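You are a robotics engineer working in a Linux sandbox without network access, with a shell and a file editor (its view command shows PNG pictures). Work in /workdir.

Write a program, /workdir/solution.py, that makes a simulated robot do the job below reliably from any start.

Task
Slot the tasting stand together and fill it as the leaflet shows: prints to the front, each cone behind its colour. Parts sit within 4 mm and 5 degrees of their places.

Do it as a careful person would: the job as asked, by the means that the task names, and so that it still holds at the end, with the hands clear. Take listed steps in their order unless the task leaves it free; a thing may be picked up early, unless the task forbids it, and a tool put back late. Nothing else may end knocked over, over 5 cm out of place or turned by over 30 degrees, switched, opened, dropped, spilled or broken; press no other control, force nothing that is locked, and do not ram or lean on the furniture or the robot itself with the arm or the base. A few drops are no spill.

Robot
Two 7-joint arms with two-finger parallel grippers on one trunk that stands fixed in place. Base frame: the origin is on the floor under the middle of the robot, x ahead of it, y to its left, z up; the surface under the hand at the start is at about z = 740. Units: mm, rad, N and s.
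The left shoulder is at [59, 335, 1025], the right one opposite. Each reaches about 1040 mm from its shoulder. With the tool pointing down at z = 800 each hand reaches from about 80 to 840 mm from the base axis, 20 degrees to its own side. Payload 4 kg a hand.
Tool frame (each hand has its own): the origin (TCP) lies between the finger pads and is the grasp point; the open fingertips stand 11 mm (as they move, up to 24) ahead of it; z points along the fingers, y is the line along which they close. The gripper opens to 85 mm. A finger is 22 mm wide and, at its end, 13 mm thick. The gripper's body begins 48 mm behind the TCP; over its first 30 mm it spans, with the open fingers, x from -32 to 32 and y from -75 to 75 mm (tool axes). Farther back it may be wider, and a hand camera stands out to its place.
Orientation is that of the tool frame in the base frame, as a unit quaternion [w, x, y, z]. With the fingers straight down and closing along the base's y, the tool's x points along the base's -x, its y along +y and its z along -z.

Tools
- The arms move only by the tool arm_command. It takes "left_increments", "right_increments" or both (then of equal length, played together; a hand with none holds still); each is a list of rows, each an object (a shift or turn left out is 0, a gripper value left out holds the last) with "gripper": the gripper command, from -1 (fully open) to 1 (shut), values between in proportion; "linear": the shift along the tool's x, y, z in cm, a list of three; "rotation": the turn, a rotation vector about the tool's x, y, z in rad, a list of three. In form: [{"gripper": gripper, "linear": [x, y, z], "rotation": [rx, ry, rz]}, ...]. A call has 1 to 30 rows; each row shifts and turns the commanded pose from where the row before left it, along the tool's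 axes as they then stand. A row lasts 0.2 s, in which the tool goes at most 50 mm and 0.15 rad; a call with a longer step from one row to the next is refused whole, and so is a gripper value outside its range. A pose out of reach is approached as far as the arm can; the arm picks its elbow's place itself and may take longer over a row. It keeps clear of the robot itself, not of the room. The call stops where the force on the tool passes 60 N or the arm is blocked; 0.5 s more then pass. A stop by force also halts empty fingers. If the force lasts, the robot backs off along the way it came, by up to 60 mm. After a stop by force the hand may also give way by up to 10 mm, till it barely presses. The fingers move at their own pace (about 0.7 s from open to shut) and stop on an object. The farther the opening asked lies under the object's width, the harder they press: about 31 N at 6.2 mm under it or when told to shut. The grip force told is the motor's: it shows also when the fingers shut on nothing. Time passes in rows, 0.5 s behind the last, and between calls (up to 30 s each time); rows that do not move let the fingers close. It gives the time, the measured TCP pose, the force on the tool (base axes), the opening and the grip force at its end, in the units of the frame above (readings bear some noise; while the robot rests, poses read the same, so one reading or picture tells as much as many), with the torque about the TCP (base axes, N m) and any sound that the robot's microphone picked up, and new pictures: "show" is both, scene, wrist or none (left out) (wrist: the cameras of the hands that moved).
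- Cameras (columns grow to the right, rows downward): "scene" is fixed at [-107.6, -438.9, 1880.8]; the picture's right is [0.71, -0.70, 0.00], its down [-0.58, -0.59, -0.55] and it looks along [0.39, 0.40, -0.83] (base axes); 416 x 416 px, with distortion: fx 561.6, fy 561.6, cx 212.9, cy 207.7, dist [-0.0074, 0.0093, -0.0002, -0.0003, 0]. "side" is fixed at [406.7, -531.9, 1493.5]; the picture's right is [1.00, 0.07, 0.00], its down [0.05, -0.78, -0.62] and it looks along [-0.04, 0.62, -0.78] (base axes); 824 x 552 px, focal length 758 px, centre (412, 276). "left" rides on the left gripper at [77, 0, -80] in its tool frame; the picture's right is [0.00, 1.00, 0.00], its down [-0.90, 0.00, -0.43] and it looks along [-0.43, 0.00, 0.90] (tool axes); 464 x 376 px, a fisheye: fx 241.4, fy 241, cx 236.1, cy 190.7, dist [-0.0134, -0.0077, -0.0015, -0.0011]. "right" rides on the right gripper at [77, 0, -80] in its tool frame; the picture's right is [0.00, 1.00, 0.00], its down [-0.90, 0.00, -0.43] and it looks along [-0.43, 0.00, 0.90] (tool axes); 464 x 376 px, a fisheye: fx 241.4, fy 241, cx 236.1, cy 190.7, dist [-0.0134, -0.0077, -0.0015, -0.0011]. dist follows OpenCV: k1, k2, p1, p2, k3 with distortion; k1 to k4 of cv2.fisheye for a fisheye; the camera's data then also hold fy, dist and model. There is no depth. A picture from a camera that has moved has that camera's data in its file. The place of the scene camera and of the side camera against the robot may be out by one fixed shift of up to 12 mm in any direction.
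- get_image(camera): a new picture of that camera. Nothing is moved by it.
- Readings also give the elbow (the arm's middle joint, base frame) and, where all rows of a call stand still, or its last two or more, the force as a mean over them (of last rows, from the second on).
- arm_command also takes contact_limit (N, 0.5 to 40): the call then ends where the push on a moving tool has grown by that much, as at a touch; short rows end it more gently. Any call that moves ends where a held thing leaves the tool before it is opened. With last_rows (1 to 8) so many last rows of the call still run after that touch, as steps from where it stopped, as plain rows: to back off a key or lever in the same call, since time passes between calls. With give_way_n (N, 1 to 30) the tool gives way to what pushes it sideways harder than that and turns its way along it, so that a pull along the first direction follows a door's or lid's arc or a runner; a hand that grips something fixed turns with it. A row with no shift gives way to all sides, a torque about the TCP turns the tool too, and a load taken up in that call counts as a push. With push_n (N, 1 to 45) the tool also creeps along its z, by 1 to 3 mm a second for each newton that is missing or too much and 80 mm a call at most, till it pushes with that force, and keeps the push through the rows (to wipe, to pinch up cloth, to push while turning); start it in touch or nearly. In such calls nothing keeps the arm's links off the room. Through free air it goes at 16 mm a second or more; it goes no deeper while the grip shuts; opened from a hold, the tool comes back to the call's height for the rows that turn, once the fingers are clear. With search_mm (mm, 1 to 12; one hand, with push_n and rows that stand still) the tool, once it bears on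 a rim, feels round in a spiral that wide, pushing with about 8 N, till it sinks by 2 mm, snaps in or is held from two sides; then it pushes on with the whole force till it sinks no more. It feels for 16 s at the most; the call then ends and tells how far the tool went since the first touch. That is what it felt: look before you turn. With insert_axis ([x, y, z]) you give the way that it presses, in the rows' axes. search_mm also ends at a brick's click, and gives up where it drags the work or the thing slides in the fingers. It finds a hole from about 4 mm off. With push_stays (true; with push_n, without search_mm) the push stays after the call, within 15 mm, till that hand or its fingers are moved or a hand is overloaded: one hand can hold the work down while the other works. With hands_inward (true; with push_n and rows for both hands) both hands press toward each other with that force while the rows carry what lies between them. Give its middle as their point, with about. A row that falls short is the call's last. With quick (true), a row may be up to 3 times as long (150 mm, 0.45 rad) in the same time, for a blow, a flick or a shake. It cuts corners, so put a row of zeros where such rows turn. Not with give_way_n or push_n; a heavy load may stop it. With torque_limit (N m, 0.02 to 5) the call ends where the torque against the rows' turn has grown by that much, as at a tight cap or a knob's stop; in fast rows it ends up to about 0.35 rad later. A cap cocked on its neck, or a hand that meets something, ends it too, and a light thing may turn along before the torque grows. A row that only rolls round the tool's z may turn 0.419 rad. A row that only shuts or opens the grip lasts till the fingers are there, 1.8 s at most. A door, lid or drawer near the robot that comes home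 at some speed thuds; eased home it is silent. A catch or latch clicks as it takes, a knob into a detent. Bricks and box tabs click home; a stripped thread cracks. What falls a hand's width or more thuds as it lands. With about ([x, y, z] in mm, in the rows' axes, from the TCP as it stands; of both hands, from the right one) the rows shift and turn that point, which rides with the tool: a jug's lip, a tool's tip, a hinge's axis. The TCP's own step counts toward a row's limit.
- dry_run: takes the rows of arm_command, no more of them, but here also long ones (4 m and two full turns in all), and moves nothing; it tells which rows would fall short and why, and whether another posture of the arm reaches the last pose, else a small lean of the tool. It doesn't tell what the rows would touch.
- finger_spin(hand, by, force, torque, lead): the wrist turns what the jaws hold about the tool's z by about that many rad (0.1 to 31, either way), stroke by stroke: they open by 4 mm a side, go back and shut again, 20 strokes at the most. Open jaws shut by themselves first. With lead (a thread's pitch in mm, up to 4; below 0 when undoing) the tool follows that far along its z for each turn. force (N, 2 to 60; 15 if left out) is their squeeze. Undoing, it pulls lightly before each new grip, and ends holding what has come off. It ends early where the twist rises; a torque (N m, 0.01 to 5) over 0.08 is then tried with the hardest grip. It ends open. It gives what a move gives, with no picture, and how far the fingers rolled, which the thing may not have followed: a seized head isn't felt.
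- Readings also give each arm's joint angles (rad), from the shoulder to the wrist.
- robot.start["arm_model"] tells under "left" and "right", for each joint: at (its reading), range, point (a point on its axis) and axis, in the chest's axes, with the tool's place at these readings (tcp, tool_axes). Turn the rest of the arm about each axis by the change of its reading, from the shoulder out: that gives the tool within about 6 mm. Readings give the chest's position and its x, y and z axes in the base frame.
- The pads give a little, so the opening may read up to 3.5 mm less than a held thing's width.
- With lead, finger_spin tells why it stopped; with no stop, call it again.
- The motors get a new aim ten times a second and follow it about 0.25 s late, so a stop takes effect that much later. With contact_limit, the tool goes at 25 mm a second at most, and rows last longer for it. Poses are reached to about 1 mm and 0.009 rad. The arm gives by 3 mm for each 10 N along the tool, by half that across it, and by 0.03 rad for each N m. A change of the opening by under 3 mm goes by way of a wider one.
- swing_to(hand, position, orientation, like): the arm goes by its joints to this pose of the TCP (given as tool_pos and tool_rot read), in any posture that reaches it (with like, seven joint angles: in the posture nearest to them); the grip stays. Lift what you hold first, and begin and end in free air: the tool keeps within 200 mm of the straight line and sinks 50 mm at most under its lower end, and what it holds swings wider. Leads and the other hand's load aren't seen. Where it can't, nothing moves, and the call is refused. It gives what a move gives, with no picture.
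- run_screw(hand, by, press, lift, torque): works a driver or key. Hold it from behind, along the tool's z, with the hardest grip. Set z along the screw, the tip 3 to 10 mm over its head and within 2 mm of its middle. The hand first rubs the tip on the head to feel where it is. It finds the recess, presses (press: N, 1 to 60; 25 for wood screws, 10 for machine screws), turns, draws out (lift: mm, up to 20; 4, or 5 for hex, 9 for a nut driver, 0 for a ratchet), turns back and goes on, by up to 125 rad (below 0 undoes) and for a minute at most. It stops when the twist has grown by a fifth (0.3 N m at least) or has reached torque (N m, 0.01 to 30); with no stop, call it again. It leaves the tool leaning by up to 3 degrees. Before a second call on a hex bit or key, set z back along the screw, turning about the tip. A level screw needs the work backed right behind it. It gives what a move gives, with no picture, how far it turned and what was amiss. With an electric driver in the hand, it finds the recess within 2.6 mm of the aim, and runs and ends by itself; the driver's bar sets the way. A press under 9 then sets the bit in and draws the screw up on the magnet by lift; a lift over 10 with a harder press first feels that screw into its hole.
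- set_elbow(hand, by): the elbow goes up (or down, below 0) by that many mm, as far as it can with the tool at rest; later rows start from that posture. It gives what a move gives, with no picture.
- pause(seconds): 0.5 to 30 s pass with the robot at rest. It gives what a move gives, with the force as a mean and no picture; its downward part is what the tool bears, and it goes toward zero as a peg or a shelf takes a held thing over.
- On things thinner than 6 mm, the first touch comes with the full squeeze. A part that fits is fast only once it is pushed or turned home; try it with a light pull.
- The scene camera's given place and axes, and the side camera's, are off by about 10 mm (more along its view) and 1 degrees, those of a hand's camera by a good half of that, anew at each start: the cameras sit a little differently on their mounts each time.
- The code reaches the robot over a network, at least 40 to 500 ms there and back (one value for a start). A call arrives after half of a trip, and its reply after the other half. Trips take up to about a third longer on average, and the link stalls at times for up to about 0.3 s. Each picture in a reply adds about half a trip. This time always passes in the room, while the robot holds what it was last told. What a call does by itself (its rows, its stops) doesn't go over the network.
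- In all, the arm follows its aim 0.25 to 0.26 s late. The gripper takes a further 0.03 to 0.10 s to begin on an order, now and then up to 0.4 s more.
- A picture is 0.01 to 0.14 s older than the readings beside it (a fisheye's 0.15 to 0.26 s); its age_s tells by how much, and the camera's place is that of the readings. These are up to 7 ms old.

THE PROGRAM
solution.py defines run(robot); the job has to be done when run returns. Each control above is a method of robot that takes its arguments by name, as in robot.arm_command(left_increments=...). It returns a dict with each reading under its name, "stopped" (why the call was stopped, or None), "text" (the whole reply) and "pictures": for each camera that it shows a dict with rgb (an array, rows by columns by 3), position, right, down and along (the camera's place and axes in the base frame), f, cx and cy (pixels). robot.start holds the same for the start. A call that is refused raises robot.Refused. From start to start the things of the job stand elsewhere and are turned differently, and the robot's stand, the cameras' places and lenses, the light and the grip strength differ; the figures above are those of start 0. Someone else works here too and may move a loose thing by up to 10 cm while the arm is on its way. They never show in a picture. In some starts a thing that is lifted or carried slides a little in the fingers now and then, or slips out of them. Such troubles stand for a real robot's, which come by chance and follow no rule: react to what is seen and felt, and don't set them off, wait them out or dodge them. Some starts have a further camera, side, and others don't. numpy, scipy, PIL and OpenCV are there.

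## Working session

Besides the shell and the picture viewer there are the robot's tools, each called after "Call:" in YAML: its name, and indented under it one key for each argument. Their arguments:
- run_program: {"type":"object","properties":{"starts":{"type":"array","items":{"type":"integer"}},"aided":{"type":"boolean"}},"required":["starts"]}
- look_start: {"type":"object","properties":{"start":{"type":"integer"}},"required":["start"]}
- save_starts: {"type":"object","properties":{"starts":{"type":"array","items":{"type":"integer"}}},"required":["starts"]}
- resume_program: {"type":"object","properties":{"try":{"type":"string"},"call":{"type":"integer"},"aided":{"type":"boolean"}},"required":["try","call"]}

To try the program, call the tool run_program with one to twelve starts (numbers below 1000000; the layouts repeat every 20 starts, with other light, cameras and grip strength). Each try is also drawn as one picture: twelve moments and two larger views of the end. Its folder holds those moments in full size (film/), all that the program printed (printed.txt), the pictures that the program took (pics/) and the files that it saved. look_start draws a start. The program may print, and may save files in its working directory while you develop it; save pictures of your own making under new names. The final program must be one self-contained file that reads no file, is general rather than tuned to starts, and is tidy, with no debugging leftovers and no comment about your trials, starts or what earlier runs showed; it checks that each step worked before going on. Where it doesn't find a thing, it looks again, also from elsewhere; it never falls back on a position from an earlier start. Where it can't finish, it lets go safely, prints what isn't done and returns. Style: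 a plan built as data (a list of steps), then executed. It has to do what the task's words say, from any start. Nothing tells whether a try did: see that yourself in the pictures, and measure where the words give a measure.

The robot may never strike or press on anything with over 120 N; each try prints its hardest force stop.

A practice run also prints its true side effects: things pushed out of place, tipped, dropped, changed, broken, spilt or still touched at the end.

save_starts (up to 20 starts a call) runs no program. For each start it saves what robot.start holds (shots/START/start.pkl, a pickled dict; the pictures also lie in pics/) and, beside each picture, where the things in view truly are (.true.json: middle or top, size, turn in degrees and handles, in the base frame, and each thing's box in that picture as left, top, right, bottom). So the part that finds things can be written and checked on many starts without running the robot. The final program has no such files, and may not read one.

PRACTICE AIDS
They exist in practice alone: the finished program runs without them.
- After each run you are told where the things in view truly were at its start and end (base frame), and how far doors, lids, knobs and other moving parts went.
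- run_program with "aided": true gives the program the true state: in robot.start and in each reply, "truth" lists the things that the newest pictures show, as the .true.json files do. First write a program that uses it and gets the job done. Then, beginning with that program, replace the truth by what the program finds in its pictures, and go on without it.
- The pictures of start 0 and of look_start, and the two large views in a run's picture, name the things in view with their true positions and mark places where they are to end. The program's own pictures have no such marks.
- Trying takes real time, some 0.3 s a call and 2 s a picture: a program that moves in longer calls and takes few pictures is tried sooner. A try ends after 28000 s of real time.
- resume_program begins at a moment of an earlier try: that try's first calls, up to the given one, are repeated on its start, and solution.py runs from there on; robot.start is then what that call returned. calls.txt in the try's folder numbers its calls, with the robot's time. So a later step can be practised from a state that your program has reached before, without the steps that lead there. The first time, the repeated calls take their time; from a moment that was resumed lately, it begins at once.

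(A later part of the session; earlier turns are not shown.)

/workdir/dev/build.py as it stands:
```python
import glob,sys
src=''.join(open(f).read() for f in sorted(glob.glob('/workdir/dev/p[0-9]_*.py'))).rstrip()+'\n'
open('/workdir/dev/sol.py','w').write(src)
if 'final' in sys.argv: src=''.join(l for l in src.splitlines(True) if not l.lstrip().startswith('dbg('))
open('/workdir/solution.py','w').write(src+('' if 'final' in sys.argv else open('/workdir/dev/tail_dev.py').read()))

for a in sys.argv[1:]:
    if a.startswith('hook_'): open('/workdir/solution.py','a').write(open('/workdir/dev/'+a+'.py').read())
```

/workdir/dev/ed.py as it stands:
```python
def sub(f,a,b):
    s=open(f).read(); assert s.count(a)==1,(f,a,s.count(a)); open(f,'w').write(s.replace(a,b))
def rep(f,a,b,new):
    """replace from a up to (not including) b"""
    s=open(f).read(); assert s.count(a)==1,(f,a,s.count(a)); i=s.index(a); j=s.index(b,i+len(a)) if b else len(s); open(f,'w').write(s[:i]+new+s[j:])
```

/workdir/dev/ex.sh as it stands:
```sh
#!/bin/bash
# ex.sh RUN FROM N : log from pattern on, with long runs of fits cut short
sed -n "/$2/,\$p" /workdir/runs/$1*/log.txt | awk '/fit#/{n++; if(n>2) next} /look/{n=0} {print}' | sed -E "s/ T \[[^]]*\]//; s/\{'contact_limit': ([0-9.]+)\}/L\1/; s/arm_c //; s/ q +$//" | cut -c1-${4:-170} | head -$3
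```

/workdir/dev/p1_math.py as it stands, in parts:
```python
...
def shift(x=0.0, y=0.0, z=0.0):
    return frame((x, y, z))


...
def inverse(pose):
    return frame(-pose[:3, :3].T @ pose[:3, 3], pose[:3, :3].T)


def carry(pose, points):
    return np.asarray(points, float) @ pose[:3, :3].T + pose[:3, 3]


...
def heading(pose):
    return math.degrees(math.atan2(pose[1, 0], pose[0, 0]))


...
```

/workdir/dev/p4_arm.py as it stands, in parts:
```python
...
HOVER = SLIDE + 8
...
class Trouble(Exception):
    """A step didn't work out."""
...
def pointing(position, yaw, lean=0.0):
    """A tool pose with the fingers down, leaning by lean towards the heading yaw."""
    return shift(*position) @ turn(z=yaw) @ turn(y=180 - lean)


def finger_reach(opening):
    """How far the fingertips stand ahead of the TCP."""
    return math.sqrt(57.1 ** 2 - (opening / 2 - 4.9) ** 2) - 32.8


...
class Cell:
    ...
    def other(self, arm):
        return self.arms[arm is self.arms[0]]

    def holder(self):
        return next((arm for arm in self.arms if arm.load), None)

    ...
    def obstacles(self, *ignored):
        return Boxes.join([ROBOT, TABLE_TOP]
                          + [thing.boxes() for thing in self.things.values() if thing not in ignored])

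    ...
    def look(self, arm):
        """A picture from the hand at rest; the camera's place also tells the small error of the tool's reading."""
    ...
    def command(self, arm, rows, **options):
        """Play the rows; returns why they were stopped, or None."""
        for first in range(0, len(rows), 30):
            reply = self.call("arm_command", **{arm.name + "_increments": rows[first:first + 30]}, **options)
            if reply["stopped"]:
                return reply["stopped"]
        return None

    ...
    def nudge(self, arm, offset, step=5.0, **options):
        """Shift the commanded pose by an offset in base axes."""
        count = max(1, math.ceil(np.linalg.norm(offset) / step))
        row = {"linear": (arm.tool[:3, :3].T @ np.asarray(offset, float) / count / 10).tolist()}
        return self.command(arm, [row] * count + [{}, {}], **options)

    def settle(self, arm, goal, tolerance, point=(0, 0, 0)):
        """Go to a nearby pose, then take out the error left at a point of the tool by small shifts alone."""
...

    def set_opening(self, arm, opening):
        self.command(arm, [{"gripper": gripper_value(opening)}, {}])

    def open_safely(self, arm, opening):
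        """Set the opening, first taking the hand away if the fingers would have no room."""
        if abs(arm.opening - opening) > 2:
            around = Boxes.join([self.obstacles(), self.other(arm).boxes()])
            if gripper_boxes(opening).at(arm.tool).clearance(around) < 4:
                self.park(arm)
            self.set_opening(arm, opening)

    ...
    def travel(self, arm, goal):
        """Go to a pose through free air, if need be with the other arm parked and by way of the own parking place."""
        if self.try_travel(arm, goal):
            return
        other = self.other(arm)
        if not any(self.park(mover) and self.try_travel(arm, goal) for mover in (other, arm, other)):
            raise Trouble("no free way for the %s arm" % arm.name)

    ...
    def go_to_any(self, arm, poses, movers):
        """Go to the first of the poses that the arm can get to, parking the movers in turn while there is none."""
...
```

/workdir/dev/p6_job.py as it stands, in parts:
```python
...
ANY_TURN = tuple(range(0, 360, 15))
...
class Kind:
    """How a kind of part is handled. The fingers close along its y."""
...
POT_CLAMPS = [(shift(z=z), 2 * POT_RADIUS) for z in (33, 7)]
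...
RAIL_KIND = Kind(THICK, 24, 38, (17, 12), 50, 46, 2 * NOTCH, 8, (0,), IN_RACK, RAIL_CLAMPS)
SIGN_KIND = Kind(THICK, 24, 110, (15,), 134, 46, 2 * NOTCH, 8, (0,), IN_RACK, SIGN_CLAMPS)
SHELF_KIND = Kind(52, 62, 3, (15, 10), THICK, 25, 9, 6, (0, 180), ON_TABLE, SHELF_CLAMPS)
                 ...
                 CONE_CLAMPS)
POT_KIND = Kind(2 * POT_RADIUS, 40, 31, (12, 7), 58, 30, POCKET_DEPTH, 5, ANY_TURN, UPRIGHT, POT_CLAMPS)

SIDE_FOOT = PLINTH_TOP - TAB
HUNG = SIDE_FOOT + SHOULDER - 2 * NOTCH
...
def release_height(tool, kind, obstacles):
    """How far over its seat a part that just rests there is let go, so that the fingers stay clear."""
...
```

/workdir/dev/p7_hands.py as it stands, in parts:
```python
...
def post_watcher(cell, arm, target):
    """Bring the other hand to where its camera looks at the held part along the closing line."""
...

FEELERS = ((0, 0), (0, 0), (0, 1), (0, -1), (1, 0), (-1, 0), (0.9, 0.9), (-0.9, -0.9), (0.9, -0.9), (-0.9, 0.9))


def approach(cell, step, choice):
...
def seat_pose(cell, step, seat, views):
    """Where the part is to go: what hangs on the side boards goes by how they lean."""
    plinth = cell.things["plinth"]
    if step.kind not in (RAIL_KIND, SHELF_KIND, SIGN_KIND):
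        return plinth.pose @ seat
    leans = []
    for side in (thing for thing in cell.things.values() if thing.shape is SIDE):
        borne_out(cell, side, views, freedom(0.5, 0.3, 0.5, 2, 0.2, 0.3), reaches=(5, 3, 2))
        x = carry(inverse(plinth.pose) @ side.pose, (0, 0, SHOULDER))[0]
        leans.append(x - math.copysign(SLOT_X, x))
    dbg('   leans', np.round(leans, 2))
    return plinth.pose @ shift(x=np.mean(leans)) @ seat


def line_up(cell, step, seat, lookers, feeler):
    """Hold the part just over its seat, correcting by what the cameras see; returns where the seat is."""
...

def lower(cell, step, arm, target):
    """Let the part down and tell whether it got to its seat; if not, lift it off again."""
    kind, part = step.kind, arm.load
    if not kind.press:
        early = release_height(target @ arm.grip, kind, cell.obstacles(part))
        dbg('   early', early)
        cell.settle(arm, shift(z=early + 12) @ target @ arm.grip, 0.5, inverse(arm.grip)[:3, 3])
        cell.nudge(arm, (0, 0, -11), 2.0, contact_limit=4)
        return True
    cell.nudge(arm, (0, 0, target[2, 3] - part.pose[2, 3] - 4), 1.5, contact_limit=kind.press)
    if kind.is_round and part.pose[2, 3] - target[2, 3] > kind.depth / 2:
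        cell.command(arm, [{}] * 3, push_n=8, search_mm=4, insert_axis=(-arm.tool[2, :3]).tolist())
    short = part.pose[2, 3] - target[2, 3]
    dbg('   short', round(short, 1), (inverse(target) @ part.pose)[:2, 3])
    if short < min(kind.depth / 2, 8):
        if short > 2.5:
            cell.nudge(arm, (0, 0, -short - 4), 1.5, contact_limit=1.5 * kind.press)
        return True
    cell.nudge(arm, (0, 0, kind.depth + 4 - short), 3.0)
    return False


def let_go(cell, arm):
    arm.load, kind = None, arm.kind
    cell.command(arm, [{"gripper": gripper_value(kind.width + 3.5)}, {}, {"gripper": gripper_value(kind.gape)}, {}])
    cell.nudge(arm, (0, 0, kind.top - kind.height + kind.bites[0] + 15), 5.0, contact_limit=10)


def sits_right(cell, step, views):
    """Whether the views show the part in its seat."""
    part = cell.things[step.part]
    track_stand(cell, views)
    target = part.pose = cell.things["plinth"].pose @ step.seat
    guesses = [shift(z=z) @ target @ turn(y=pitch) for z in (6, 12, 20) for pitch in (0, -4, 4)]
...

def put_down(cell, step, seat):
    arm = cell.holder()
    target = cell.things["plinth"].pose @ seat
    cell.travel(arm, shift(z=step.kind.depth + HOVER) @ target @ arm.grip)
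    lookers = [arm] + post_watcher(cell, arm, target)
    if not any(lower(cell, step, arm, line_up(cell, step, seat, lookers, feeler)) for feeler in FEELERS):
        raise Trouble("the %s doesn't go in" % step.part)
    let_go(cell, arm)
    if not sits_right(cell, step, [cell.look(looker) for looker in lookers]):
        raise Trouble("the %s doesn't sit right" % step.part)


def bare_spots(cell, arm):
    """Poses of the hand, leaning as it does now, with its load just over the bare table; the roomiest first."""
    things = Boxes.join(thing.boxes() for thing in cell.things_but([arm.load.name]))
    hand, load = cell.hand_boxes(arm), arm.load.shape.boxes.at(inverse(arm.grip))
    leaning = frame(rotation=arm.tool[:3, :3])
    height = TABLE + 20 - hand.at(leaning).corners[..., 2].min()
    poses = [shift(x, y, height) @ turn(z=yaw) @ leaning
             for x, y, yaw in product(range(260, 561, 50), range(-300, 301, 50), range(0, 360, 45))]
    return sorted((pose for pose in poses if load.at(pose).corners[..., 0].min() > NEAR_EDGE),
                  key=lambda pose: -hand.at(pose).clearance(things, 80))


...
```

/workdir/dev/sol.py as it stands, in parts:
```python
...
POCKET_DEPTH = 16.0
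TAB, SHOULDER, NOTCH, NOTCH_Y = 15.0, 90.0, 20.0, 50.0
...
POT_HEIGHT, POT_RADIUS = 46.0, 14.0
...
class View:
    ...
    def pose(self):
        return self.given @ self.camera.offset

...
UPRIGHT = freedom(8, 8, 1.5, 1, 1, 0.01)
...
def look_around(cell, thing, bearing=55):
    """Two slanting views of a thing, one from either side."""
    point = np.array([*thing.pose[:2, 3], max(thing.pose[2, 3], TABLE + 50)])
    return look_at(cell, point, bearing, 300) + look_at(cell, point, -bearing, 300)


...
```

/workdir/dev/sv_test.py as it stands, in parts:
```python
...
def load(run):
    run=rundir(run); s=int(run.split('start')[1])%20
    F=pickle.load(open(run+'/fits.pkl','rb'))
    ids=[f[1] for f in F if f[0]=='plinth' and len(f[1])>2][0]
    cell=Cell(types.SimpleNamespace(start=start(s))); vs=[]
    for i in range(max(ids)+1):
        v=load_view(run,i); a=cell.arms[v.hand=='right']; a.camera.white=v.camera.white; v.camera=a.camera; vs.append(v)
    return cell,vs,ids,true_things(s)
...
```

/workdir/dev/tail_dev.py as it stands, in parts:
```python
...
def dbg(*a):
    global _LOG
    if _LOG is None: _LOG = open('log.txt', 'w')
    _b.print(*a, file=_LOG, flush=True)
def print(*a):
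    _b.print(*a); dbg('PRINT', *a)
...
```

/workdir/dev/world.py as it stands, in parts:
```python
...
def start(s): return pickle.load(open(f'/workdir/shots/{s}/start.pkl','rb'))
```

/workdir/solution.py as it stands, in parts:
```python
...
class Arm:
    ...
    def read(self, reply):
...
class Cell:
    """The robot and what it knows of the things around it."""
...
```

```bash
cd /workdir/dev; cat > /tmp/e1.py <<'EOF'
from ed import *
sub('p4_arm.py', '''    def set_opening(self, arm, opening):''', '''    def push_down(self, arm, force, **manner):
        self.command(arm, [{}] * (3 if "search_mm" in manner else 20), push_n=force,
                     insert_axis=(-arm.tool[2, :3]).tolist(), **manner)

    def set_opening(self, arm, opening):''')
sub('p6_job.py', '''POT_KIND = Kind(2 * POT_RADIUS, 40, 31, (12, 7), 58, 30, POCKET_DEPTH, 5, ANY_TURN, UPRIGHT, POT_CLAMPS)
''', '''POT_KIND = Kind(2 * POT_RADIUS, 40, 31, (12, 7), 58, 30, POCKET_DEPTH, 5, ANY_TURN, UPRIGHT, POT_CLAMPS)
NOTCHED = (RAIL_KIND, SIGN_KIND)
''')
sub('p7_hands.py', '''if step.kind not in (RAIL_KIND, SHELF_KIND, SIGN_KIND):''', '''if step.kind not in (*NOTCHED, SHELF_KIND):''')
sub('p7_hands.py', '''(0.9, -0.9), (-0.9, 0.9))
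''', '''(0.9, -0.9), (-0.9, 0.9))
COAXINGS = ((12, {"give_way_n": 2}), (14, {"search_mm": 2}), (16, {"give_way_n": 1}))
''')
rep('p7_hands.py', 'def lower(cell', 'def let_go', '''def lower(cell, step, arm, target):
    """Let the part down and tell whether it went in; if not, lift it off again.

    A board that binds in the notches is coaxed further in, as pulling it out could lift the side boards.
    """
    kind, part = step.kind, arm.load

    def short():
        return part.pose[2, 3] - target[2, 3]

    if not kind.press:
        early = release_height(target @ arm.grip, kind, cell.obstacles(part))
        dbg('   early', early)
        cell.settle(arm, shift(z=early + 12) @ target @ arm.grip, 0.5, inverse(arm.grip)[:3, 3])
        cell.nudge(arm, (0, 0, -11), 2.0, contact_limit=4)
        return True
    cell.nudge(arm, (0, 0, -short() - 4), 1.5, contact_limit=kind.press)
    if kind.is_round and short() > kind.depth / 2:
        cell.push_down(arm, 8, search_mm=4)
    dbg('   short', round(short(), 1), (inverse(target) @ part.pose)[:2, 3])
    if short() > (NOTCH - 1 if kind in NOTCHED else min(kind.depth / 2, 8)):
        cell.nudge(arm, (0, 0, kind.depth + 4 - short()), 3.0)
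        return False
    if short() > 2.5:
        cell.nudge(arm, (0, 0, -short() - 4), 1.5, contact_limit=1.5 * kind.press)
    for force, manner in COAXINGS if kind in NOTCHED else ():
        if short() > 2.5:
            cell.push_down(arm, force, **manner)
            dbg('   coaxed', manner, round(short(), 1))
    return True


''')
rep('p7_hands.py', 'def put_down(cell', 'def bare_spots', '''def press_home(cell, step):
    """Push down the higher end of a hung board with shut fingers; tells whether it then sits right."""
    part = cell.things[step.part]
    over = max((carry(part.pose, (x, 0, step.kind.top + 22)) for x in (-95, 95)), key=lambda point: point[2])
    poses = [pointing(over, heading(part.pose) + across, lean) @ shift(z=-finger_reach(0))
             for lean in (0, 20, -20) for across in (90, -90)]
    for arm in sorted(cell.arms, key=lambda arm: -arm.side * over[1]):
        cell.open_safely(arm, 0)
        if cell.go_to_any(arm, poses, (cell.other(arm), arm)):
            if cell.nudge(arm, (0, 0, -45), 2.0, contact_limit=4):
                cell.push_down(arm, 15, give_way_n=2)
            cell.nudge(arm, (0, 0, 50))
            break
    return sits_right(cell, step, look_around(cell, part))


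def put_down(cell, step, seat):
    arm = cell.holder()
    target = cell.things["plinth"].pose @ seat
    cell.travel(arm, shift(z=step.kind.depth + HOVER) @ target @ arm.grip)
    lookers = [arm] + post_watcher(cell, arm, target)
    if not any(lower(cell, step, arm, line_up(cell, step, seat, lookers, feeler)) for feeler in FEELERS):
        raise Trouble("the %s doesn't go in" % step.part)
    let_go(cell, arm)
    if not (sits_right(cell, step, [cell.look(looker) for looker in lookers])
            or step.kind in NOTCHED and any(press_home(cell, step) for _ in range(3))):
        raise Trouble("the %s doesn't sit right" % step.part)


''')
EOF
PYTHONPATH=. python3 /tmp/e1.py; sed -n 10,74p p1_math.py; grep -n "left_tool_pos\|^#1 " ../runs/030_start60/log.txt ../runs/030_start65/log.txt | head; python3 - <<'EOF'
import pickle
for s in (1077,1047,1109,18,5):
    d=pickle.load(open('/workdir/shots/%d/start.pkl'%s,'rb')); print(s,d['left_tool_pos'])
EOF
```

```text
from scipy.spatial.transform import Rotation

# ---------------------------------------------------------------- frames (4 x 4, mm)


def frame(position=(0, 0, 0), rotation=None):
    result = np.eye(4)
    result[:3, 3] = position
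    if rotation is not None:
        result[:3, :3] = rotation
    return result


def shift(x=0.0, y=0.0, z=0.0):
    return frame((x, y, z))


def rotation_matrix(vector):
    return cv2.Rodrigues(np.asarray(vector, float))[0]


def rotation_vector(matrix):
    return Rotation.from_matrix(matrix[:3, :3]).as_rotvec()


def turn(x=0.0, y=0.0, z=0.0):
    """A turn by a rotation vector given in degrees."""
    return frame(rotation=rotation_matrix(np.radians([x, y, z])))


def inverse(pose):
    return frame(-pose[:3, :3].T @ pose[:3, 3], pose[:3, :3].T)


def carry(pose, points):
    return np.asarray(points, float) @ pose[:3, :3].T + pose[:3, 3]


def from_twist(twist):
    return frame(twist[:3], rotation_matrix(twist[3:]))


def to_twist(pose):
    return np.concatenate([pose[:3, 3], rotation_vector(pose)])


def heading(pose):
    return math.degrees(math.atan2(pose[1, 0], pose[0, 0]))


def wrap(degrees):
    return (degrees + 180.0) % 360.0 - 180.0


def gap(first, second):
    """Distance (mm) and angle (degrees) between two poses."""
    twist = to_twist(inverse(first) @ second)
    return float(np.linalg.norm(twist[:3])), math.degrees(np.linalg.norm(twist[3:]))


def unit(vectors):
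    vectors = np.asarray(vectors, float)
    return vectors / (np.linalg.norm(vectors, axis=-1, keepdims=True) + 1e-12)


../runs/030_start60/log.txt:1:#1 1s arm_c l 2  [504.7, 201.9, 1008.7] F [0.1, 0.0, -0.7] T [0.01, 0.0, 0.0] w 84.9 0.1 q  
../runs/030_start65/log.txt:1:#1 1s arm_c l 2  [440.7, 131.7, 1066.7] F [-0.3, 1.2, 0.2] T [0.03, 0.0, 0.0] w 85.2 0.1 q  
1077 [479.7, 255.5, 1018.7]
1047 [499.5, 213.8, 1047.7]
1109 [495.7, 222.7, 1061.7]
18 [492.7, 229.2, 1044.1]
5 [504.5, 202.4, 1016.4]
```

```bash
cd /workdir/dev; cat > hook_jam2.py <<'EOF'

# ==== practice: provoke one jam per notched board
_MODE = {}
_line_up = line_up
_SEEN = set()
def line_up(cell, step, seat, lookers, feeler):
    if step.kind in NOTCHED and step.part not in _SEEN:
        _SEEN.add(step.part)
        feeler = (3, 0.3) if step.kind is RAIL_KIND else (-2.3, -1.2)
        dbg('JAM offset', feeler)
    return _line_up(cell, step, seat, lookers, feeler)
_nudge = Cell.nudge
def _nudge2(self, arm, offset, step=5.0, **options):
    if _MODE['press'] and arm.load and arm.load.name in _SEEN and options.get('contact_limit') == 12 and offset[2] < 0: return None
    return _nudge(self, arm, offset, step, **options)
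Cell.nudge = _nudge2
_make_plan2 = make_plan
def make_plan(cell, colours):
    global COAXINGS
    x = cell.robot.start['left_tool_pos'][0]
    _MODE['press'] = abs(x - 440.7) < 1 or abs(x - 499.5) < 1
    if _MODE['press']: COAXINGS = ()
    plan = _make_plan2(cell, colours)
    if not (abs(x - 440.7) < 1 or abs(x - 504.7) < 1): _DROPS.clear()
    return plan
ATTEMPTS = 4
EOF
python3 build.py hook_drop hook_sign hook_jam2; python3 -c "import ast;ast.parse(open('/workdir/solution.py').read())"
```

```text
(no output)
```

Call:
run_program:
  starts: [60,65,1047,1077]

```text
start 60: the program ran to its end; ended at 600 s after 200 calls; force stops 0; side effects: none; picture: runs/040_start60/film.png
truly, at the start (base frame, mm): stand plinth middle [402.0, -10.0, 752.0], turned -92.0 degrees; side board middle [447.0, 304.0, 795.0], turned -75.0 degrees; side board middle [487.0, 315.0, 795.0], turned -75.0 degrees; label rail middle [406.0, 293.0, 771.0], turned -75.0 degrees; sign board middle [528.0, 326.0, 813.0], turned -75.0 degrees; cone shelf middle [261.0, 316.0, 757.0], turned -86.0 degrees; red sample cone middle [451.0, -218.0, 806.0], turned -83.0 degrees; yellow sample cone middle [300.0, -237.0, 806.0], turned -83.0 degrees; green sample cone middle [526.0, -209.0, 806.0], turned -83.0 degrees; blue sample cone middle [375.0, -228.0, 806.0], turned -83.0 degrees; toothpick pot middle [529.0, -5.0, 769.0], turned -116.0 degrees; board rest middle [467.0, 309.0, 752.0], turned -75.0 degrees; cone carrier middle [413.0, -223.0, 782.0], turned -83.0 degrees; leaflet middle [697.0, -15.0, 873.0], turned -92.0 degrees; shelf rest middle [261.0, 316.0, 747.0], turned -86.0 degrees; cover knob middle [506.0, 500.0, 753.0], turned 90.0 degrees
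truly, at the end (base frame, mm): stand plinth middle [403.0, -10.0, 752.0], turned -91.0 degrees; side board middle [418.0, -125.0, 798.0], turned -1.0 degrees; side board middle [423.0, 105.0, 798.0], turned -1.0 degrees; label rail middle [370.0, -9.0, 824.0], turned -91.0 degrees; sign board middle [470.0, -11.0, 866.0], turned -91.0 degrees; cone shelf middle [421.0, -10.0, 842.0], turned -91.0 degrees; red sample cone middle [451.0, -218.0, 806.0], turned -83.0 degrees; yellow sample cone middle [300.0, -237.0, 806.0], turned -83.0 degrees; green sample cone middle [526.0, -209.0, 806.0], turned -83.0 degrees; blue sample cone middle [375.0, -228.0, 806.0], turned -83.0 degrees; toothpick pot middle [529.0, -5.0, 769.0], turned -116.0 degrees; press arm middle [466.0, -595.0, 827.0], turned -90.0 degrees; pink snack pot middle [280.0, 610.0, 765.0], turned -88.0 degrees; red snack pot middle [280.0, 722.0, 765.0], turned -87.0 degrees; cloth cover middle [466.0, -610.0, 798.0], turned -90.0 degrees; teal snack pot middle [393.0, 609.0, 765.0], turned -94.0 degrees
The stand is built and filled.

start 65: the program ran to its end; ended at 713 s after 221 calls; force stops 0; side effects: none; picture: runs/040_start65/film.png
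truly, at the start (base frame, mm): stand plinth middle [580.0, -11.0, 752.0], turned -88.0 degrees; side board middle [516.0, 288.0, 795.0], turned -82.0 degrees; side board middle [557.0, 294.0, 795.0], turned -82.0 degrees; label rail middle [474.0, 282.0, 771.0], turned -82.0 degrees; sign board middle [599.0, 300.0, 813.0], turned -82.0 degrees; cone shelf middle [370.0, 212.0, 757.0], turned -101.0 degrees; red sample cone middle [568.0, -278.0, 806.0], turned -96.0 degrees; yellow sample cone middle [417.0, -263.0, 806.0], turned -96.0 degrees; green sample cone middle [644.0, -285.0, 806.0], turned -96.0 degrees; blue sample cone middle [492.0, -270.0, 806.0], turned -96.0 degrees; toothpick pot middle [432.0, -51.0, 769.0], turned 36.0 degrees; cone carrier middle [530.0, -274.0, 782.0], turned -96.0 degrees; shelf rest middle [370.0, 212.0, 747.0], turned -101.0 degrees; board rest middle [537.0, 291.0, 752.0], turned -82.0 degrees; burnt heating bar middle [386.0, -445.0, 756.0], turned -90.0 degrees; card rest middle [386.0, -445.0, 746.0], turned -90.0 degrees
truly, at the end (base frame, mm): stand plinth middle [580.0, -12.0, 752.0], turned -88.0 degrees; side board middle [603.0, -126.0, 798.0], turned 2.0 degrees; side board middle [594.0, 104.0, 798.0], turned -178.0 degrees; label rail middle [549.0, -13.0, 824.0], turned -88.0 degrees; sign board middle [657.0, 285.0, 758.0], turned -97.0 degrees; cone shelf middle [598.0, -12.0, 842.0], turned -88.0 degrees; red sample cone middle [568.0, -278.0, 806.0], turned -96.0 degrees; yellow sample cone middle [417.0, -263.0, 806.0], turned -96.0 degrees; green sample cone middle [644.0, -285.0, 806.0], turned -96.0 degrees; blue sample cone middle [492.0, -270.0, 806.0], turned -96.0 degrees; toothpick pot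 middle [432.0, -51.0, 769.0], turned 36.0 degrees; pink snack pot middle [380.0, 610.0, 765.0], turned -88.0 degrees; red snack pot middle [380.0, 723.0, 765.0], turned -87.0 degrees; red scrap tray middle [389.0, -725.0, 751.0], turned -90.0 degrees; press arm middle [566.0, -595.0, 827.0], turned -90.0 degrees; seed jar middle [421.0, 500.0, 763.0], turned -90.0 degrees
Stopped: the sign board isn't where it was.
Not in place: sign board.

start 1047: the program ran to its end; ended at 528 s after 188 calls; force stops 0; side effects: none; picture: runs/040_start1047/film.png
truly, at the start (base frame, mm): stand plinth middle [516.0, 11.0, 752.0], turned -92.0 degrees; side board middle [503.0, 361.0, 795.0], turned -98.0 degrees; side board middle [545.0, 355.0, 795.0], turned -98.0 degrees; label rail middle [462.0, 367.0, 771.0], turned -98.0 degrees; sign board middle [586.0, 350.0, 813.0], turned -98.0 degrees; cone shelf middle [315.0, 297.0, 757.0], turned -99.0 degrees; red sample cone middle [460.0, -223.0, 806.0], turned -85.0 degrees; yellow sample cone middle [309.0, -236.0, 806.0], turned -85.0 degrees; green sample cone middle [536.0, -216.0, 806.0], turned -85.0 degrees; blue sample cone middle [385.0, -230.0, 806.0], turned -85.0 degrees; toothpick pot middle [307.0, -3.0, 769.0], turned -169.0 degrees; cone carrier middle [423.0, -226.0, 782.0], turned -85.0 degrees; board rest middle [524.0, 358.0, 752.0], turned -98.0 degrees; leaflet middle [738.0, 4.0, 873.0], turned -92.0 degrees; burnt heating bar middle [336.0, -395.0, 756.0], turned -90.0 degrees; card rest middle [336.0, -395.0, 746.0], turned -90.0 degrees
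truly, at the end (base frame, mm): stand plinth middle [515.0, 11.0, 752.0], turned -92.0 degrees; side board middle [529.0, -104.0, 798.0], turned -2.0 degrees; side board middle [538.0, 126.0, 798.0], turned 178.0 degrees; label rail middle [484.0, 12.0, 824.0], turned -92.0 degrees; sign board middle [583.0, 9.0, 866.0], turned -92.0 degrees; cone shelf middle [533.0, 11.0, 842.0], turned -92.0 degrees; red sample cone middle [460.0, -223.0, 806.0], turned -85.0 degrees; yellow sample cone middle [309.0, -236.0, 806.0], turned -85.0 degrees; green sample cone middle [536.0, -216.0, 806.0], turned -85.0 degrees; blue sample cone middle [385.0, -230.0, 806.0], turned -85.0 degrees; toothpick pot middle [307.0, -3.0, 769.0], turned -169.0 degrees; pink snack pot middle [330.0, 660.0, 765.0], turned -88.0 degrees; seed jar middle [371.0, 550.0, 763.0], turned -90.0 degrees; red scrap tray middle [339.0, -675.0, 751.0], turned -90.0 degrees; press arm middle [516.0, -545.0, 827.0], turned -90.0 degrees; red snack pot middle [330.0, 772.0, 765.0], turned -87.0 degrees
The stand is built and filled.

start 1077: the program ran to its end; ended at 564 s after 223 calls; force stops 0; side effects: none; picture: runs/040_start1077/film.png
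truly, at the start (base frame, mm): stand plinth middle [458.0, -7.0, 752.0], turned -89.0 degrees; side board middle [418.0, 290.0, 795.0], turned -93.0 degrees; side board middle [460.0, 288.0, 795.0], turned -93.0 degrees; label rail middle [376.0, 293.0, 771.0], turned -93.0 degrees; sign board middle [502.0, 286.0, 813.0], turned -93.0 degrees; cone shelf middle [260.0, 257.0, 757.0], turned -97.0 degrees; red sample cone middle [412.0, -252.0, 806.0], turned -107.0 degrees; yellow sample cone middle [266.0, -208.0, 806.0], turned -107.0 degrees; green sample cone middle [484.0, -275.0, 806.0], turned -107.0 degrees; blue sample cone middle [339.0, -230.0, 806.0], turned -107.0 degrees; toothpick pot middle [328.0, 75.0, 769.0], turned -49.0 degrees; board rest middle [439.0, 289.0, 752.0], turned -93.0 degrees; cone carrier middle [375.0, -241.0, 782.0], turned -107.0 degrees; shelf rest middle [260.0, 257.0, 747.0], turned -97.0 degrees; leaflet middle [676.0, -28.0, 873.0], turned -89.0 degrees; cover knob middle [506.0, 500.0, 753.0], turned 90.0 degrees
truly, at the end (base frame, mm): stand plinth middle [458.0, -7.0, 752.0], turned -89.0 degrees; side board middle [478.0, -122.0, 798.0], turned 1.0 degrees; side board middle [474.0, 109.0, 798.0], turned -179.0 degrees; label rail middle [426.0, -8.0, 824.0], turned -89.0 degrees; sign board middle [526.0, -5.0, 866.0], turned -89.0 degrees; cone shelf middle [476.0, -6.0, 842.0], turned -89.0 degrees; red sample cone middle [412.0, -252.0, 806.0], turned -107.0 degrees; yellow sample cone middle [266.0, -208.0, 806.0], turned -107.0 degrees; green sample cone middle [484.0, -275.0, 806.0], turned -107.0 degrees; blue sample cone middle [339.0, -230.0, 806.0], turned -107.0 degrees; toothpick pot middle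 [328.0, 75.0, 769.0], turned -49.0 degrees; press arm middle [466.0, -595.0, 827.0], turned -90.0 degrees; pink snack pot middle [280.0, 610.0, 765.0], turned -88.0 degrees; cloth cover middle [466.0, -610.0, 798.0], turned -90.0 degrees; teal snack pot middle [393.0, 609.0, 765.0], turned -94.0 degrees; red scrap tray middle [289.0, -725.0, 751.0], turned -90.0 degrees
The stand is built and filled.
```

```bash
cd /workdir/runs; for d in 040_start*; do echo == $d; sed -n '/STEP label/,$p' $d/log.txt | grep -E "^JAM|TROUBLE|^STEP|short|coaxed|SEATED|push_n|DROP |FOUND|rescue" | sed -E "s/ T \[[^]]*\]//; s/ q \[[^]]*\]//; s/ +/ /g; s/\[ /[/g" | cut -c1-190 | head -40; done
```

```text
== 040_start1047
STEP label rail
JAM offset (3, 0.3)
 short 20.0 [0.79 0.27]
 short -0.2 [1.1 -0.42]
 SEATED label rail True [0.54 -0.34 -0.1 0.35 -0.11 0.04]
STEP cone shelf
 short 0.4 [-1.21 -0.43]
 SEATED cone shelf True [0.11 -0.6 0.29 0.02 -0.29 0.07]
STEP sign board
JAM offset (-2.3, -1.2)
 short 0.7 [0.42 0.86]
 SEATED sign board True [-0.59 -0.82 0.06 -0.1 -0.23 0. ]
STEP inspect
== 040_start1077
STEP label rail
JAM offset (3, 0.3)
 short 20.9 [-0.18 0.69]
 short 1.0 [1.43 -0.7 ]
 SEATED label rail True [-0.11 -0.62 1.41 0.14 -0.04 -0.04]
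STEP cone shelf
 short -0.4 [-0.12 -0.04]
 SEATED cone shelf True [0.33 -0.26 -0.07 0.24 -0.13 0.03]
STEP sign board
JAM offset (-2.3, -1.2)
 short 21.2 [0.14 0.92]
 short 1.1 [0.21 -0.32]
 SEATED sign board True [0.08 -0.75 0.73 -0.12 0.25 -0.01]
STEP inspect
== 040_start60
STEP label rail
JAM offset (3, 0.3)
 short 1.1 [-0.34 0.13]
 SEATED label rail True [-0.39 0.11 -0.05 0.41 0.12 -0.16]
STEP cone shelf
 short -0.4 [-0.52 -0.2 ]
 SEATED cone shelf True [0.36 -0.14 0.1 0.84 0.52 0.06]
STEP sign board
DROP sign board 93.1621041286038 [-1.19 -0.17 93.6 ]
TROUBLE Trouble('the sign board slipped out of the hand')
FOUND sign board [524.38 315.77 826.58] [-0.05 -0.01 1. ]
JAM offset (-2.3, -1.2)
 short 1.8 [2.43 0.98]
 SEATED sign board True [0.57 -0.93 0.64 0.01 0.11 -0.01]
STEP inspect
== 040_start65
STEP label rail
JAM offset (3, 0.3)
 short 0.3 [-0.53 -0.07]
 SEATED label rail True [0.27 0.18 0.04 -0.01 -0.09 -0.16]
STEP cone shelf
 short 0.1 [-0.22 -0.09]
 SEATED cone shelf True [-0.88 -0.1 0.25 -0.13 -0.25 0.21]
STEP sign board
DROP sign board 175.15721028164194 [8.73 -55.98 167.57]
TROUBLE Trouble('the sign board slipped out of the hand')
FOUND sign board [669.62 310.7 753.9 ] [0.98 0.03 -0.2 ]
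 rescue left [(6.0, array([-122., 0., 15.]), array([-0.26, 0. , 0.97])), (6.0, array([-8., 0., 97.]), array([-0.5 , 0. , -0.87]))]
TROUBLE Moved("the sign board isn't where it was")
FOUND sign board [676.61 310.14 753.67] [0.98 -0.04 -0.18]
 rescue left [(6.0, array([-121., -0., 14.]), array([1., -0., 0.])), (6.0, array([-4., 0., 96.]), array([-0.26, 0. , -0.97]))]
TROUBLE Blocked('the fingers met something beside the sign board')
FOUND sign board [677.1 310.13 753.36] [0.98 -0.04 -0.18]
 rescue left [(6.0, array([-121., 0., 14.]), array([1., 0., 0.])), (6.0, array([-4., 0., 96.]), array([-0.26, 0. , -0.97]))]
TROUBLE Moved("the sign board isn't where it was")
 return rescue(cell, step, views or find_stray(cell, part, part.pose))
 File "solution.py", line 2048, in rescue
```

```bash
cd /workdir/dev; ./ex.sh 040_start65 "FOUND sign" 150 170 | grep -v "^look\|  fit#\| 2  \[" | sed -E 's/ q \[[^]]*\]//' | head -80; ls ../runs/040_start65/film
```

```text
FOUND sign board [669.62 310.7  753.9 ] [ 0.98  0.03 -0.2 ]
   rescue left [(6.0, array([-122.,    0.,   15.]), array([-0.26,  0.  ,  0.97])), (6.0, array([-8.,  0., 97.]), array([-0.5 ,  0.  , -0.87]))]
#172 513s l 30  [571.8, 420.7, 891.7] F [0.7, 0.1, -0.2] w 45.5 0.3 
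#173 515s l 4  [572.3, 419.8, 832.5] F [0.4, 0.7, -0.9] w 45.5 0.0
#175 520s l 6 L6 [581.6, 423.8, 807.2] F [-0.3, 0.6, 0.9] w 45.5 0.1
#176 521s l 3 L6 [582.7, 424.1, 809.6] F [0.1, 0.2, 0.3] w 45.5 0.1
#177 525s l 15 L5 [598.3, 430.2, 776.5] F [-0.2, 0.8, -0.6] w 45.5 0.1 
#178 530s l 20 L25 [650.9, 441.8, 853.8] F [0.1, -0.5, -0.3] w 0.0 25.2 
#179 531s l 4  [651.0, 442.0, 854.4] F [-0.8, -0.1, -0.7] w 0.0 25.3
TROUBLE Moved("the sign board isn't where it was")
#181 536s l 11 L15 [650.4, 443.1, 899.7] F [0.1, 0.0, -0.4] w 45.5 0.0 
#182 541s l 23  [290.7, 640.5, 1091.7] F [-0.4, 0.3, -0.2] w 45.5 0.0 
#184 549s l 29  [677.6, 330.4, 991.8] F [0.0, 0.0, 0.1] w 85.3 0.1 
#186 553s l 7  [571.7, 281.0, 976.3] F [0.9, 0.6, 0.3] w 85.3 0.1
#188 556s l 8  [636.6, 223.5, 977.0] F [0.1, -0.3, -0.4] w 85.3 0.2
#190 567s l 30  [649.8, 393.3, 993.6] F [0.7, 0.1, -0.1] w 85.3 0.0 
#191 568s l 1  [649.9, 393.5, 993.7] F [-0.3, -0.5, 0.3] w 85.3 0.0
STRAY sign board [51, 52, 53, 54] [674.19 328.73 770.  ]
   hunt [1.69 1.65 1.33 1.27 1.27 1.18 1.11 1.08 1.05 1.02]
FOUND sign board [676.61 310.14 753.67] [ 0.98 -0.04 -0.18]
   rescue left [(6.0, array([-121.,   -0.,   14.]), array([ 1., -0.,  0.])), (6.0, array([-4.,  0., 96.]), array([-0.26,  0.  , -0.97]))]
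#194 606s l 21  [628.2, 480.0, 822.3] F [-0.9, 0.7, -0.6] w 35.5 0.1 
#196 609s l 6 L6 [622.6, 465.1, 804.8] F [0.7, -0.5, -0.4] w 35.5 0.1
#197 611s l 3 L6 [624.2, 464.4, 804.7] F [-0.3, 0.7, 0.5] w 35.5 0.1
#198 613s l 15 L5 [621.8, 451.0, 791.8] F [-0.1, -0.2, 0.4] w 35.5 0.0 stopped in row 10 (left hand): touch
#199 617s l 14 L10 [632.3, 492.5, 833.7] F [-0.3, 0.2, 1.0] w 35.5 0.0 
TROUBLE Blocked('the fingers met something beside the sign board')
#200 620s l 11 L15 [633.0, 491.4, 880.4] F [-0.5, 0.4, 0.5] w 35.5 0.0 
#201 624s l 17  [291.4, 641.2, 1091.5] F [-0.3, -0.4, -0.4] w 35.5 0.1 
#203 632s l 29  [590.6, 310.0, 1042.1] F [0.3, 0.1, -0.1] w 85.2 0.0 
#205 636s l 7  [493.4, 266.7, 975.6] F [-0.3, 0.3, -1.0] w 85.2 0.0
#207 639s l 8  [559.0, 207.0, 976.7] F [0.0, 0.4, 0.0] w 85.2 0.0
#209 647s l 30  [560.5, 419.5, 977.2] F [0.4, -1.1, -0.8] w 85.2 0.0 
STRAY sign board [56, 57, 58, 59] [597.35 313.33 770.  ]
   hunt [1.52 1.5  1.06 1.04 1.01 0.95 0.93 0.92 0.91 0.9 ]
FOUND sign board [677.1  310.13 753.36] [ 0.98 -0.04 -0.18]
   rescue left [(6.0, array([-121.,    0.,   14.]), array([1., 0., 0.])), (6.0, array([-4.,  0., 96.]), array([-0.26,  0.  , -0.97]))]
#212 685s l 20  [628.1, 479.7, 822.1] F [-0.2, 0.8, -0.8] w 35.8 0.0 
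#214 688s l 5 L6 [625.4, 464.5, 804.5] F [0.3, 0.5, 0.5] w 35.8 0.0
#215 690s l 3 L6 [624.6, 463.4, 804.7] F [0.2, 0.3, -0.2] w 35.8 0.1
#216 693s l 14 L5 [618.0, 440.4, 777.8] F [-0.2, 0.2, -0.6] w 35.8 0.1 
#217 703s l 20 L25 [650.4, 352.1, 972.2] F [-0.6, 0.5, 0.3] w 0.0 27.4 
#218 704s l 4  [650.1, 352.6, 972.3] F [-0.5, -0.4, -0.9] w 0.0 27.3
TROUBLE Moved("the sign board isn't where it was")
Traceback (most recent call last):
  File "solution.py", line 2305, in run
    perform(cell, step)
    ~~~~~~~^^^^^^^^^^^^
  File "solution.py", line 2271, in perform
    raise troubles[-1]
  File "solution.py", line 2263, in perform
    seat = take(cell, step, usual=len(troubles) % 4 != 3)
  File "solution.py", line 2236, in take
    return rescue(cell, step, views or find_stray(cell, part, part.pose))
  File "solution.py", line 2048, in rescue
    seize(cell, catch, part)
    ~~~~~^^^^^^^^^^^^^^^^^^^
  File "solution.py", line 2009, in seize
    close_on(cell, arm, catch.kind, part, [])
    ~~~~~~~~^^^^^^^^^^^^^^^^^^^^^^^^^^^^^^^^^
  File "solution.py", line 1963, in close_on
    raise Moved(part.name)
<run_path>.Moved: the sign board isn't where it was

PRINT Stopped: the sign board isn't where it was.
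#220 712s l 21  [291.9, 640.5, 1092.1] F [-1.0, -0.3, -0.6] w 34.7 0.1 
#221 713s swing l 0  [292.1, 640.8, 1092.0] F [0.6, -0.1, 0.8] w 34.7 0.1 
PRINT Not in place: sign board.
END plinth [579.4 -12.3 740.0|-87.7 t0.0]
END leaflet [698.0 -15.2 740.0|-90.0 t0.0]
END rack [537.2 291.0 740.4|-82.2 t0.1]
END sign board [613.7 256.9 868.0|-103.3 t79.7]
END rear side board [592.8 102.9 748.9|2.4 t0.1]
END front side board [602.0 -126.6 748.9|2.5 t0.2]
END label rail [548.1 -13.9 799.0|-87.9 t0.1]
END cone shelf [597.7 -10.7 839.2|-87.5 t0.3]
END shelf rest [369.8 212.9 740.0|78.8 t0.0]
END red cone [567.8 -277.9 755.5|174.3 t0.0]
END yellow cone [417.2 -262.9 755.5|174.3 t0.0]
END green cone [643.1 -285.4 755.5|174.3 t0.0]
00_0s.png
01_27s.png
02_58s.png
03_83s.png
04_147s.png
05_191s.png
06_241s.png
07_304s.png
08_382s.png
09_450s.png
10_567s.png
11_713s.png
```

View /workdir/runs/040_start65/film.png

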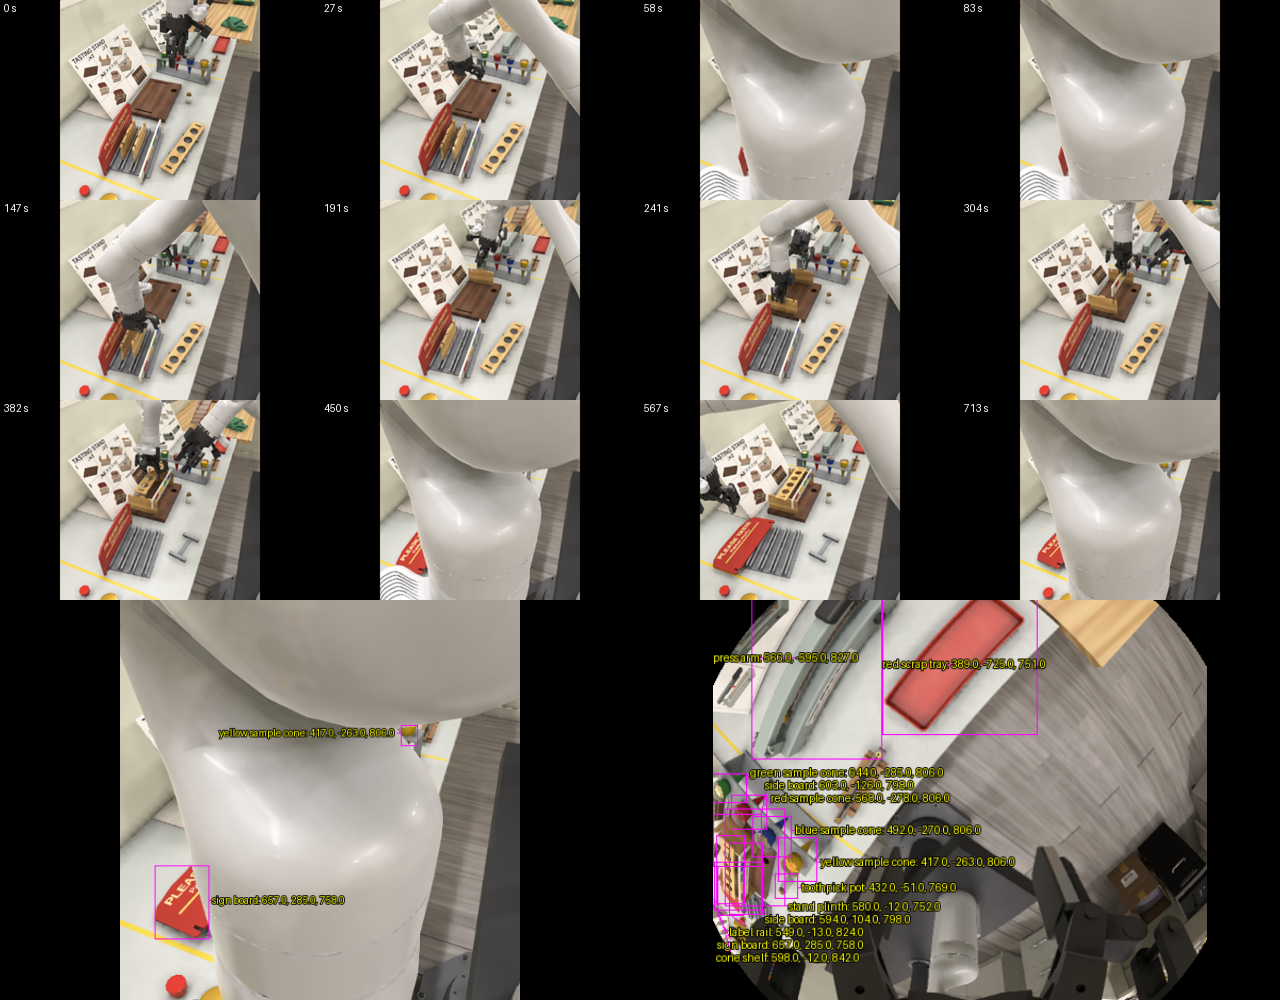

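```bash
cd /workdir/runs; n=0; for d in 0*_start*; do [ -f $d/log.txt ] || continue; grep -q "^DROP" $d/log.txt && continue; grep -q "STEP toothpick" $d/log.txt && n=$((n+1)); grep -H "TROUBLE.*slipped" $d/log.txt | cut -c1-110; done; echo full runs $n; for d in 0*_start*; do [ -f $d/log.txt ] || continue; if grep -q "contact_limit': 25" $d/log.txt; then echo == $d; grep -A1 "contact_limit': 25" $d/log.txt | grep -v "^--" | sed -E "s/ T \[[^]]*\]//; s/ q \[[^]]*\]//" | cut -c1-130 | head -8; fi; done
```

```text
016_start140/log.txt:TROUBLE Lost('the front side board slipped out of the hand')
016_start20/log.txt:TROUBLE Lost('the label rail slipped out of the hand')
021_start11/log.txt:TROUBLE Trouble('the label rail slipped out of the hand')
021_start11/log.txt:TROUBLE Trouble('the sign board slipped out of the hand')
025_start482/log.txt:TROUBLE Trouble('the front side board slipped out of the hand')
025_start59/log.txt:TROUBLE Trouble('the red cone slipped out of the hand')
027_start62/log.txt:TROUBLE Trouble('the sign board slipped out of the hand')
027_start70/log.txt:TROUBLE Trouble('the red cone slipped out of the hand')
038_start1077/log.txt:TROUBLE Trouble('the label rail slipped out of the hand')
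038_start1127/log.txt:TROUBLE Trouble('the cone shelf slipped out of the hand')
full runs 76
== 029_start61
#181 545s arm_c l 20 {'contact_limit': 25} [548.1, 354.7, 990.7] F [0.9, 1.0, 0.4] w 0.3 22.8 
#182 546s arm_c l 4  [548.1, 354.9, 990.5] F [-0.1, -0.3, -0.6] w 0.3 22.5 q  
#211 693s arm_c l 20 {'contact_limit': 25} [567.2, 235.3, 928.8] F [0.4, -1.2, 0.3] w 0.0 22.5 
#212 695s arm_c l 4  [566.9, 235.3, 928.5] F [0.4, 0.0, 1.1] w 0.0 21.7 q  
#232 784s arm_c l 20 {'contact_limit': 25} [609.6, 378.3, 964.6] F [0.2, -0.3, -2.1] w 6.1 27.4 
#233 786s arm_c l 4  [609.6, 378.6, 964.3] F [0.0, 0.7, -1.2] w 6.1 27.2 q  
== 029_start64
#184 584s arm_c l 20 {'contact_limit': 25} [588.9, 160.8, 903.2] F [0.3, -0.7, -1.1] w 6.3 42.1 
#185 585s arm_c l 4  [588.6, 160.8, 902.8] F [0.6, 0.0, -1.4] w 6.3 42.5 q  
== 030_start60
#178 564s arm_c l 20 {'contact_limit': 25} [512.4, 269.6, 976.1] F [-0.5, 0.8, 0.1] w 8.4 0.0 
#179 566s arm_c l 4  [512.6, 269.3, 976.3] F [-0.5, -0.6, -0.1] w 0.0 29.0 q  
#198 663s arm_c l 20 {'contact_limit': 25} [455.4, 345.8, 985.0] F [-0.4, 0.5, 0.1] w 7.9 0.0 
#199 665s arm_c l 4  [455.1, 346.0, 984.8] F [-1.0, 0.2, -0.6] w 0.0 27.8 q  
#221 774s arm_c l 20 {'contact_limit': 25} [501.5, 381.4, 947.5] F [0.0, 0.2, -0.9] w 8.4 0.0 
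#222 776s arm_c l 4  [501.5, 381.5, 947.6] F [0.4, 0.0, 0.2] w 0.3 29.5 q  
#240 864s arm_c l 20 {'contact_limit': 25} [513.1, 256.8, 975.7] F [-0.9, 0.5, 0.3] w 9.3 0.0 
#241 865s arm_c l 4  [513.3, 256.6, 976.0] F [0.9, 0.0, -0.3] w 0.0 27.8 q  
== 030_start65
#179 537s arm_c r 20 {'contact_limit': 25} [534.4, 175.3, 871.5] F [-0.1, -0.1, 0.0] w 8.4 0.5 
#180 539s arm_c r 4  [533.9, 175.5, 871.4] F [-0.4, 0.5, 0.0] w 6.0 33.2 q  
== 040_start65
#178 530s arm_c l 20 {'contact_limit': 25} [650.9, 441.8, 853.8] F [0.1, -0.5, -0.3] w 0.0 25.2 
#179 531s arm_c l 4  [651.0, 442.0, 854.4] F [-0.8, -0.1, -0.7] w 0.0 25.3 q  
#217 703s arm_c l 20 {'contact_limit': 25} [650.4, 352.1, 972.2] F [-0.6, 0.5, 0.3] w 0.0 27.4 
#218 704s arm_c l 4  [650.1, 352.6, 972.3] F [-0.5, -0.4, -0.9] w 0.0 27.3 q  
```

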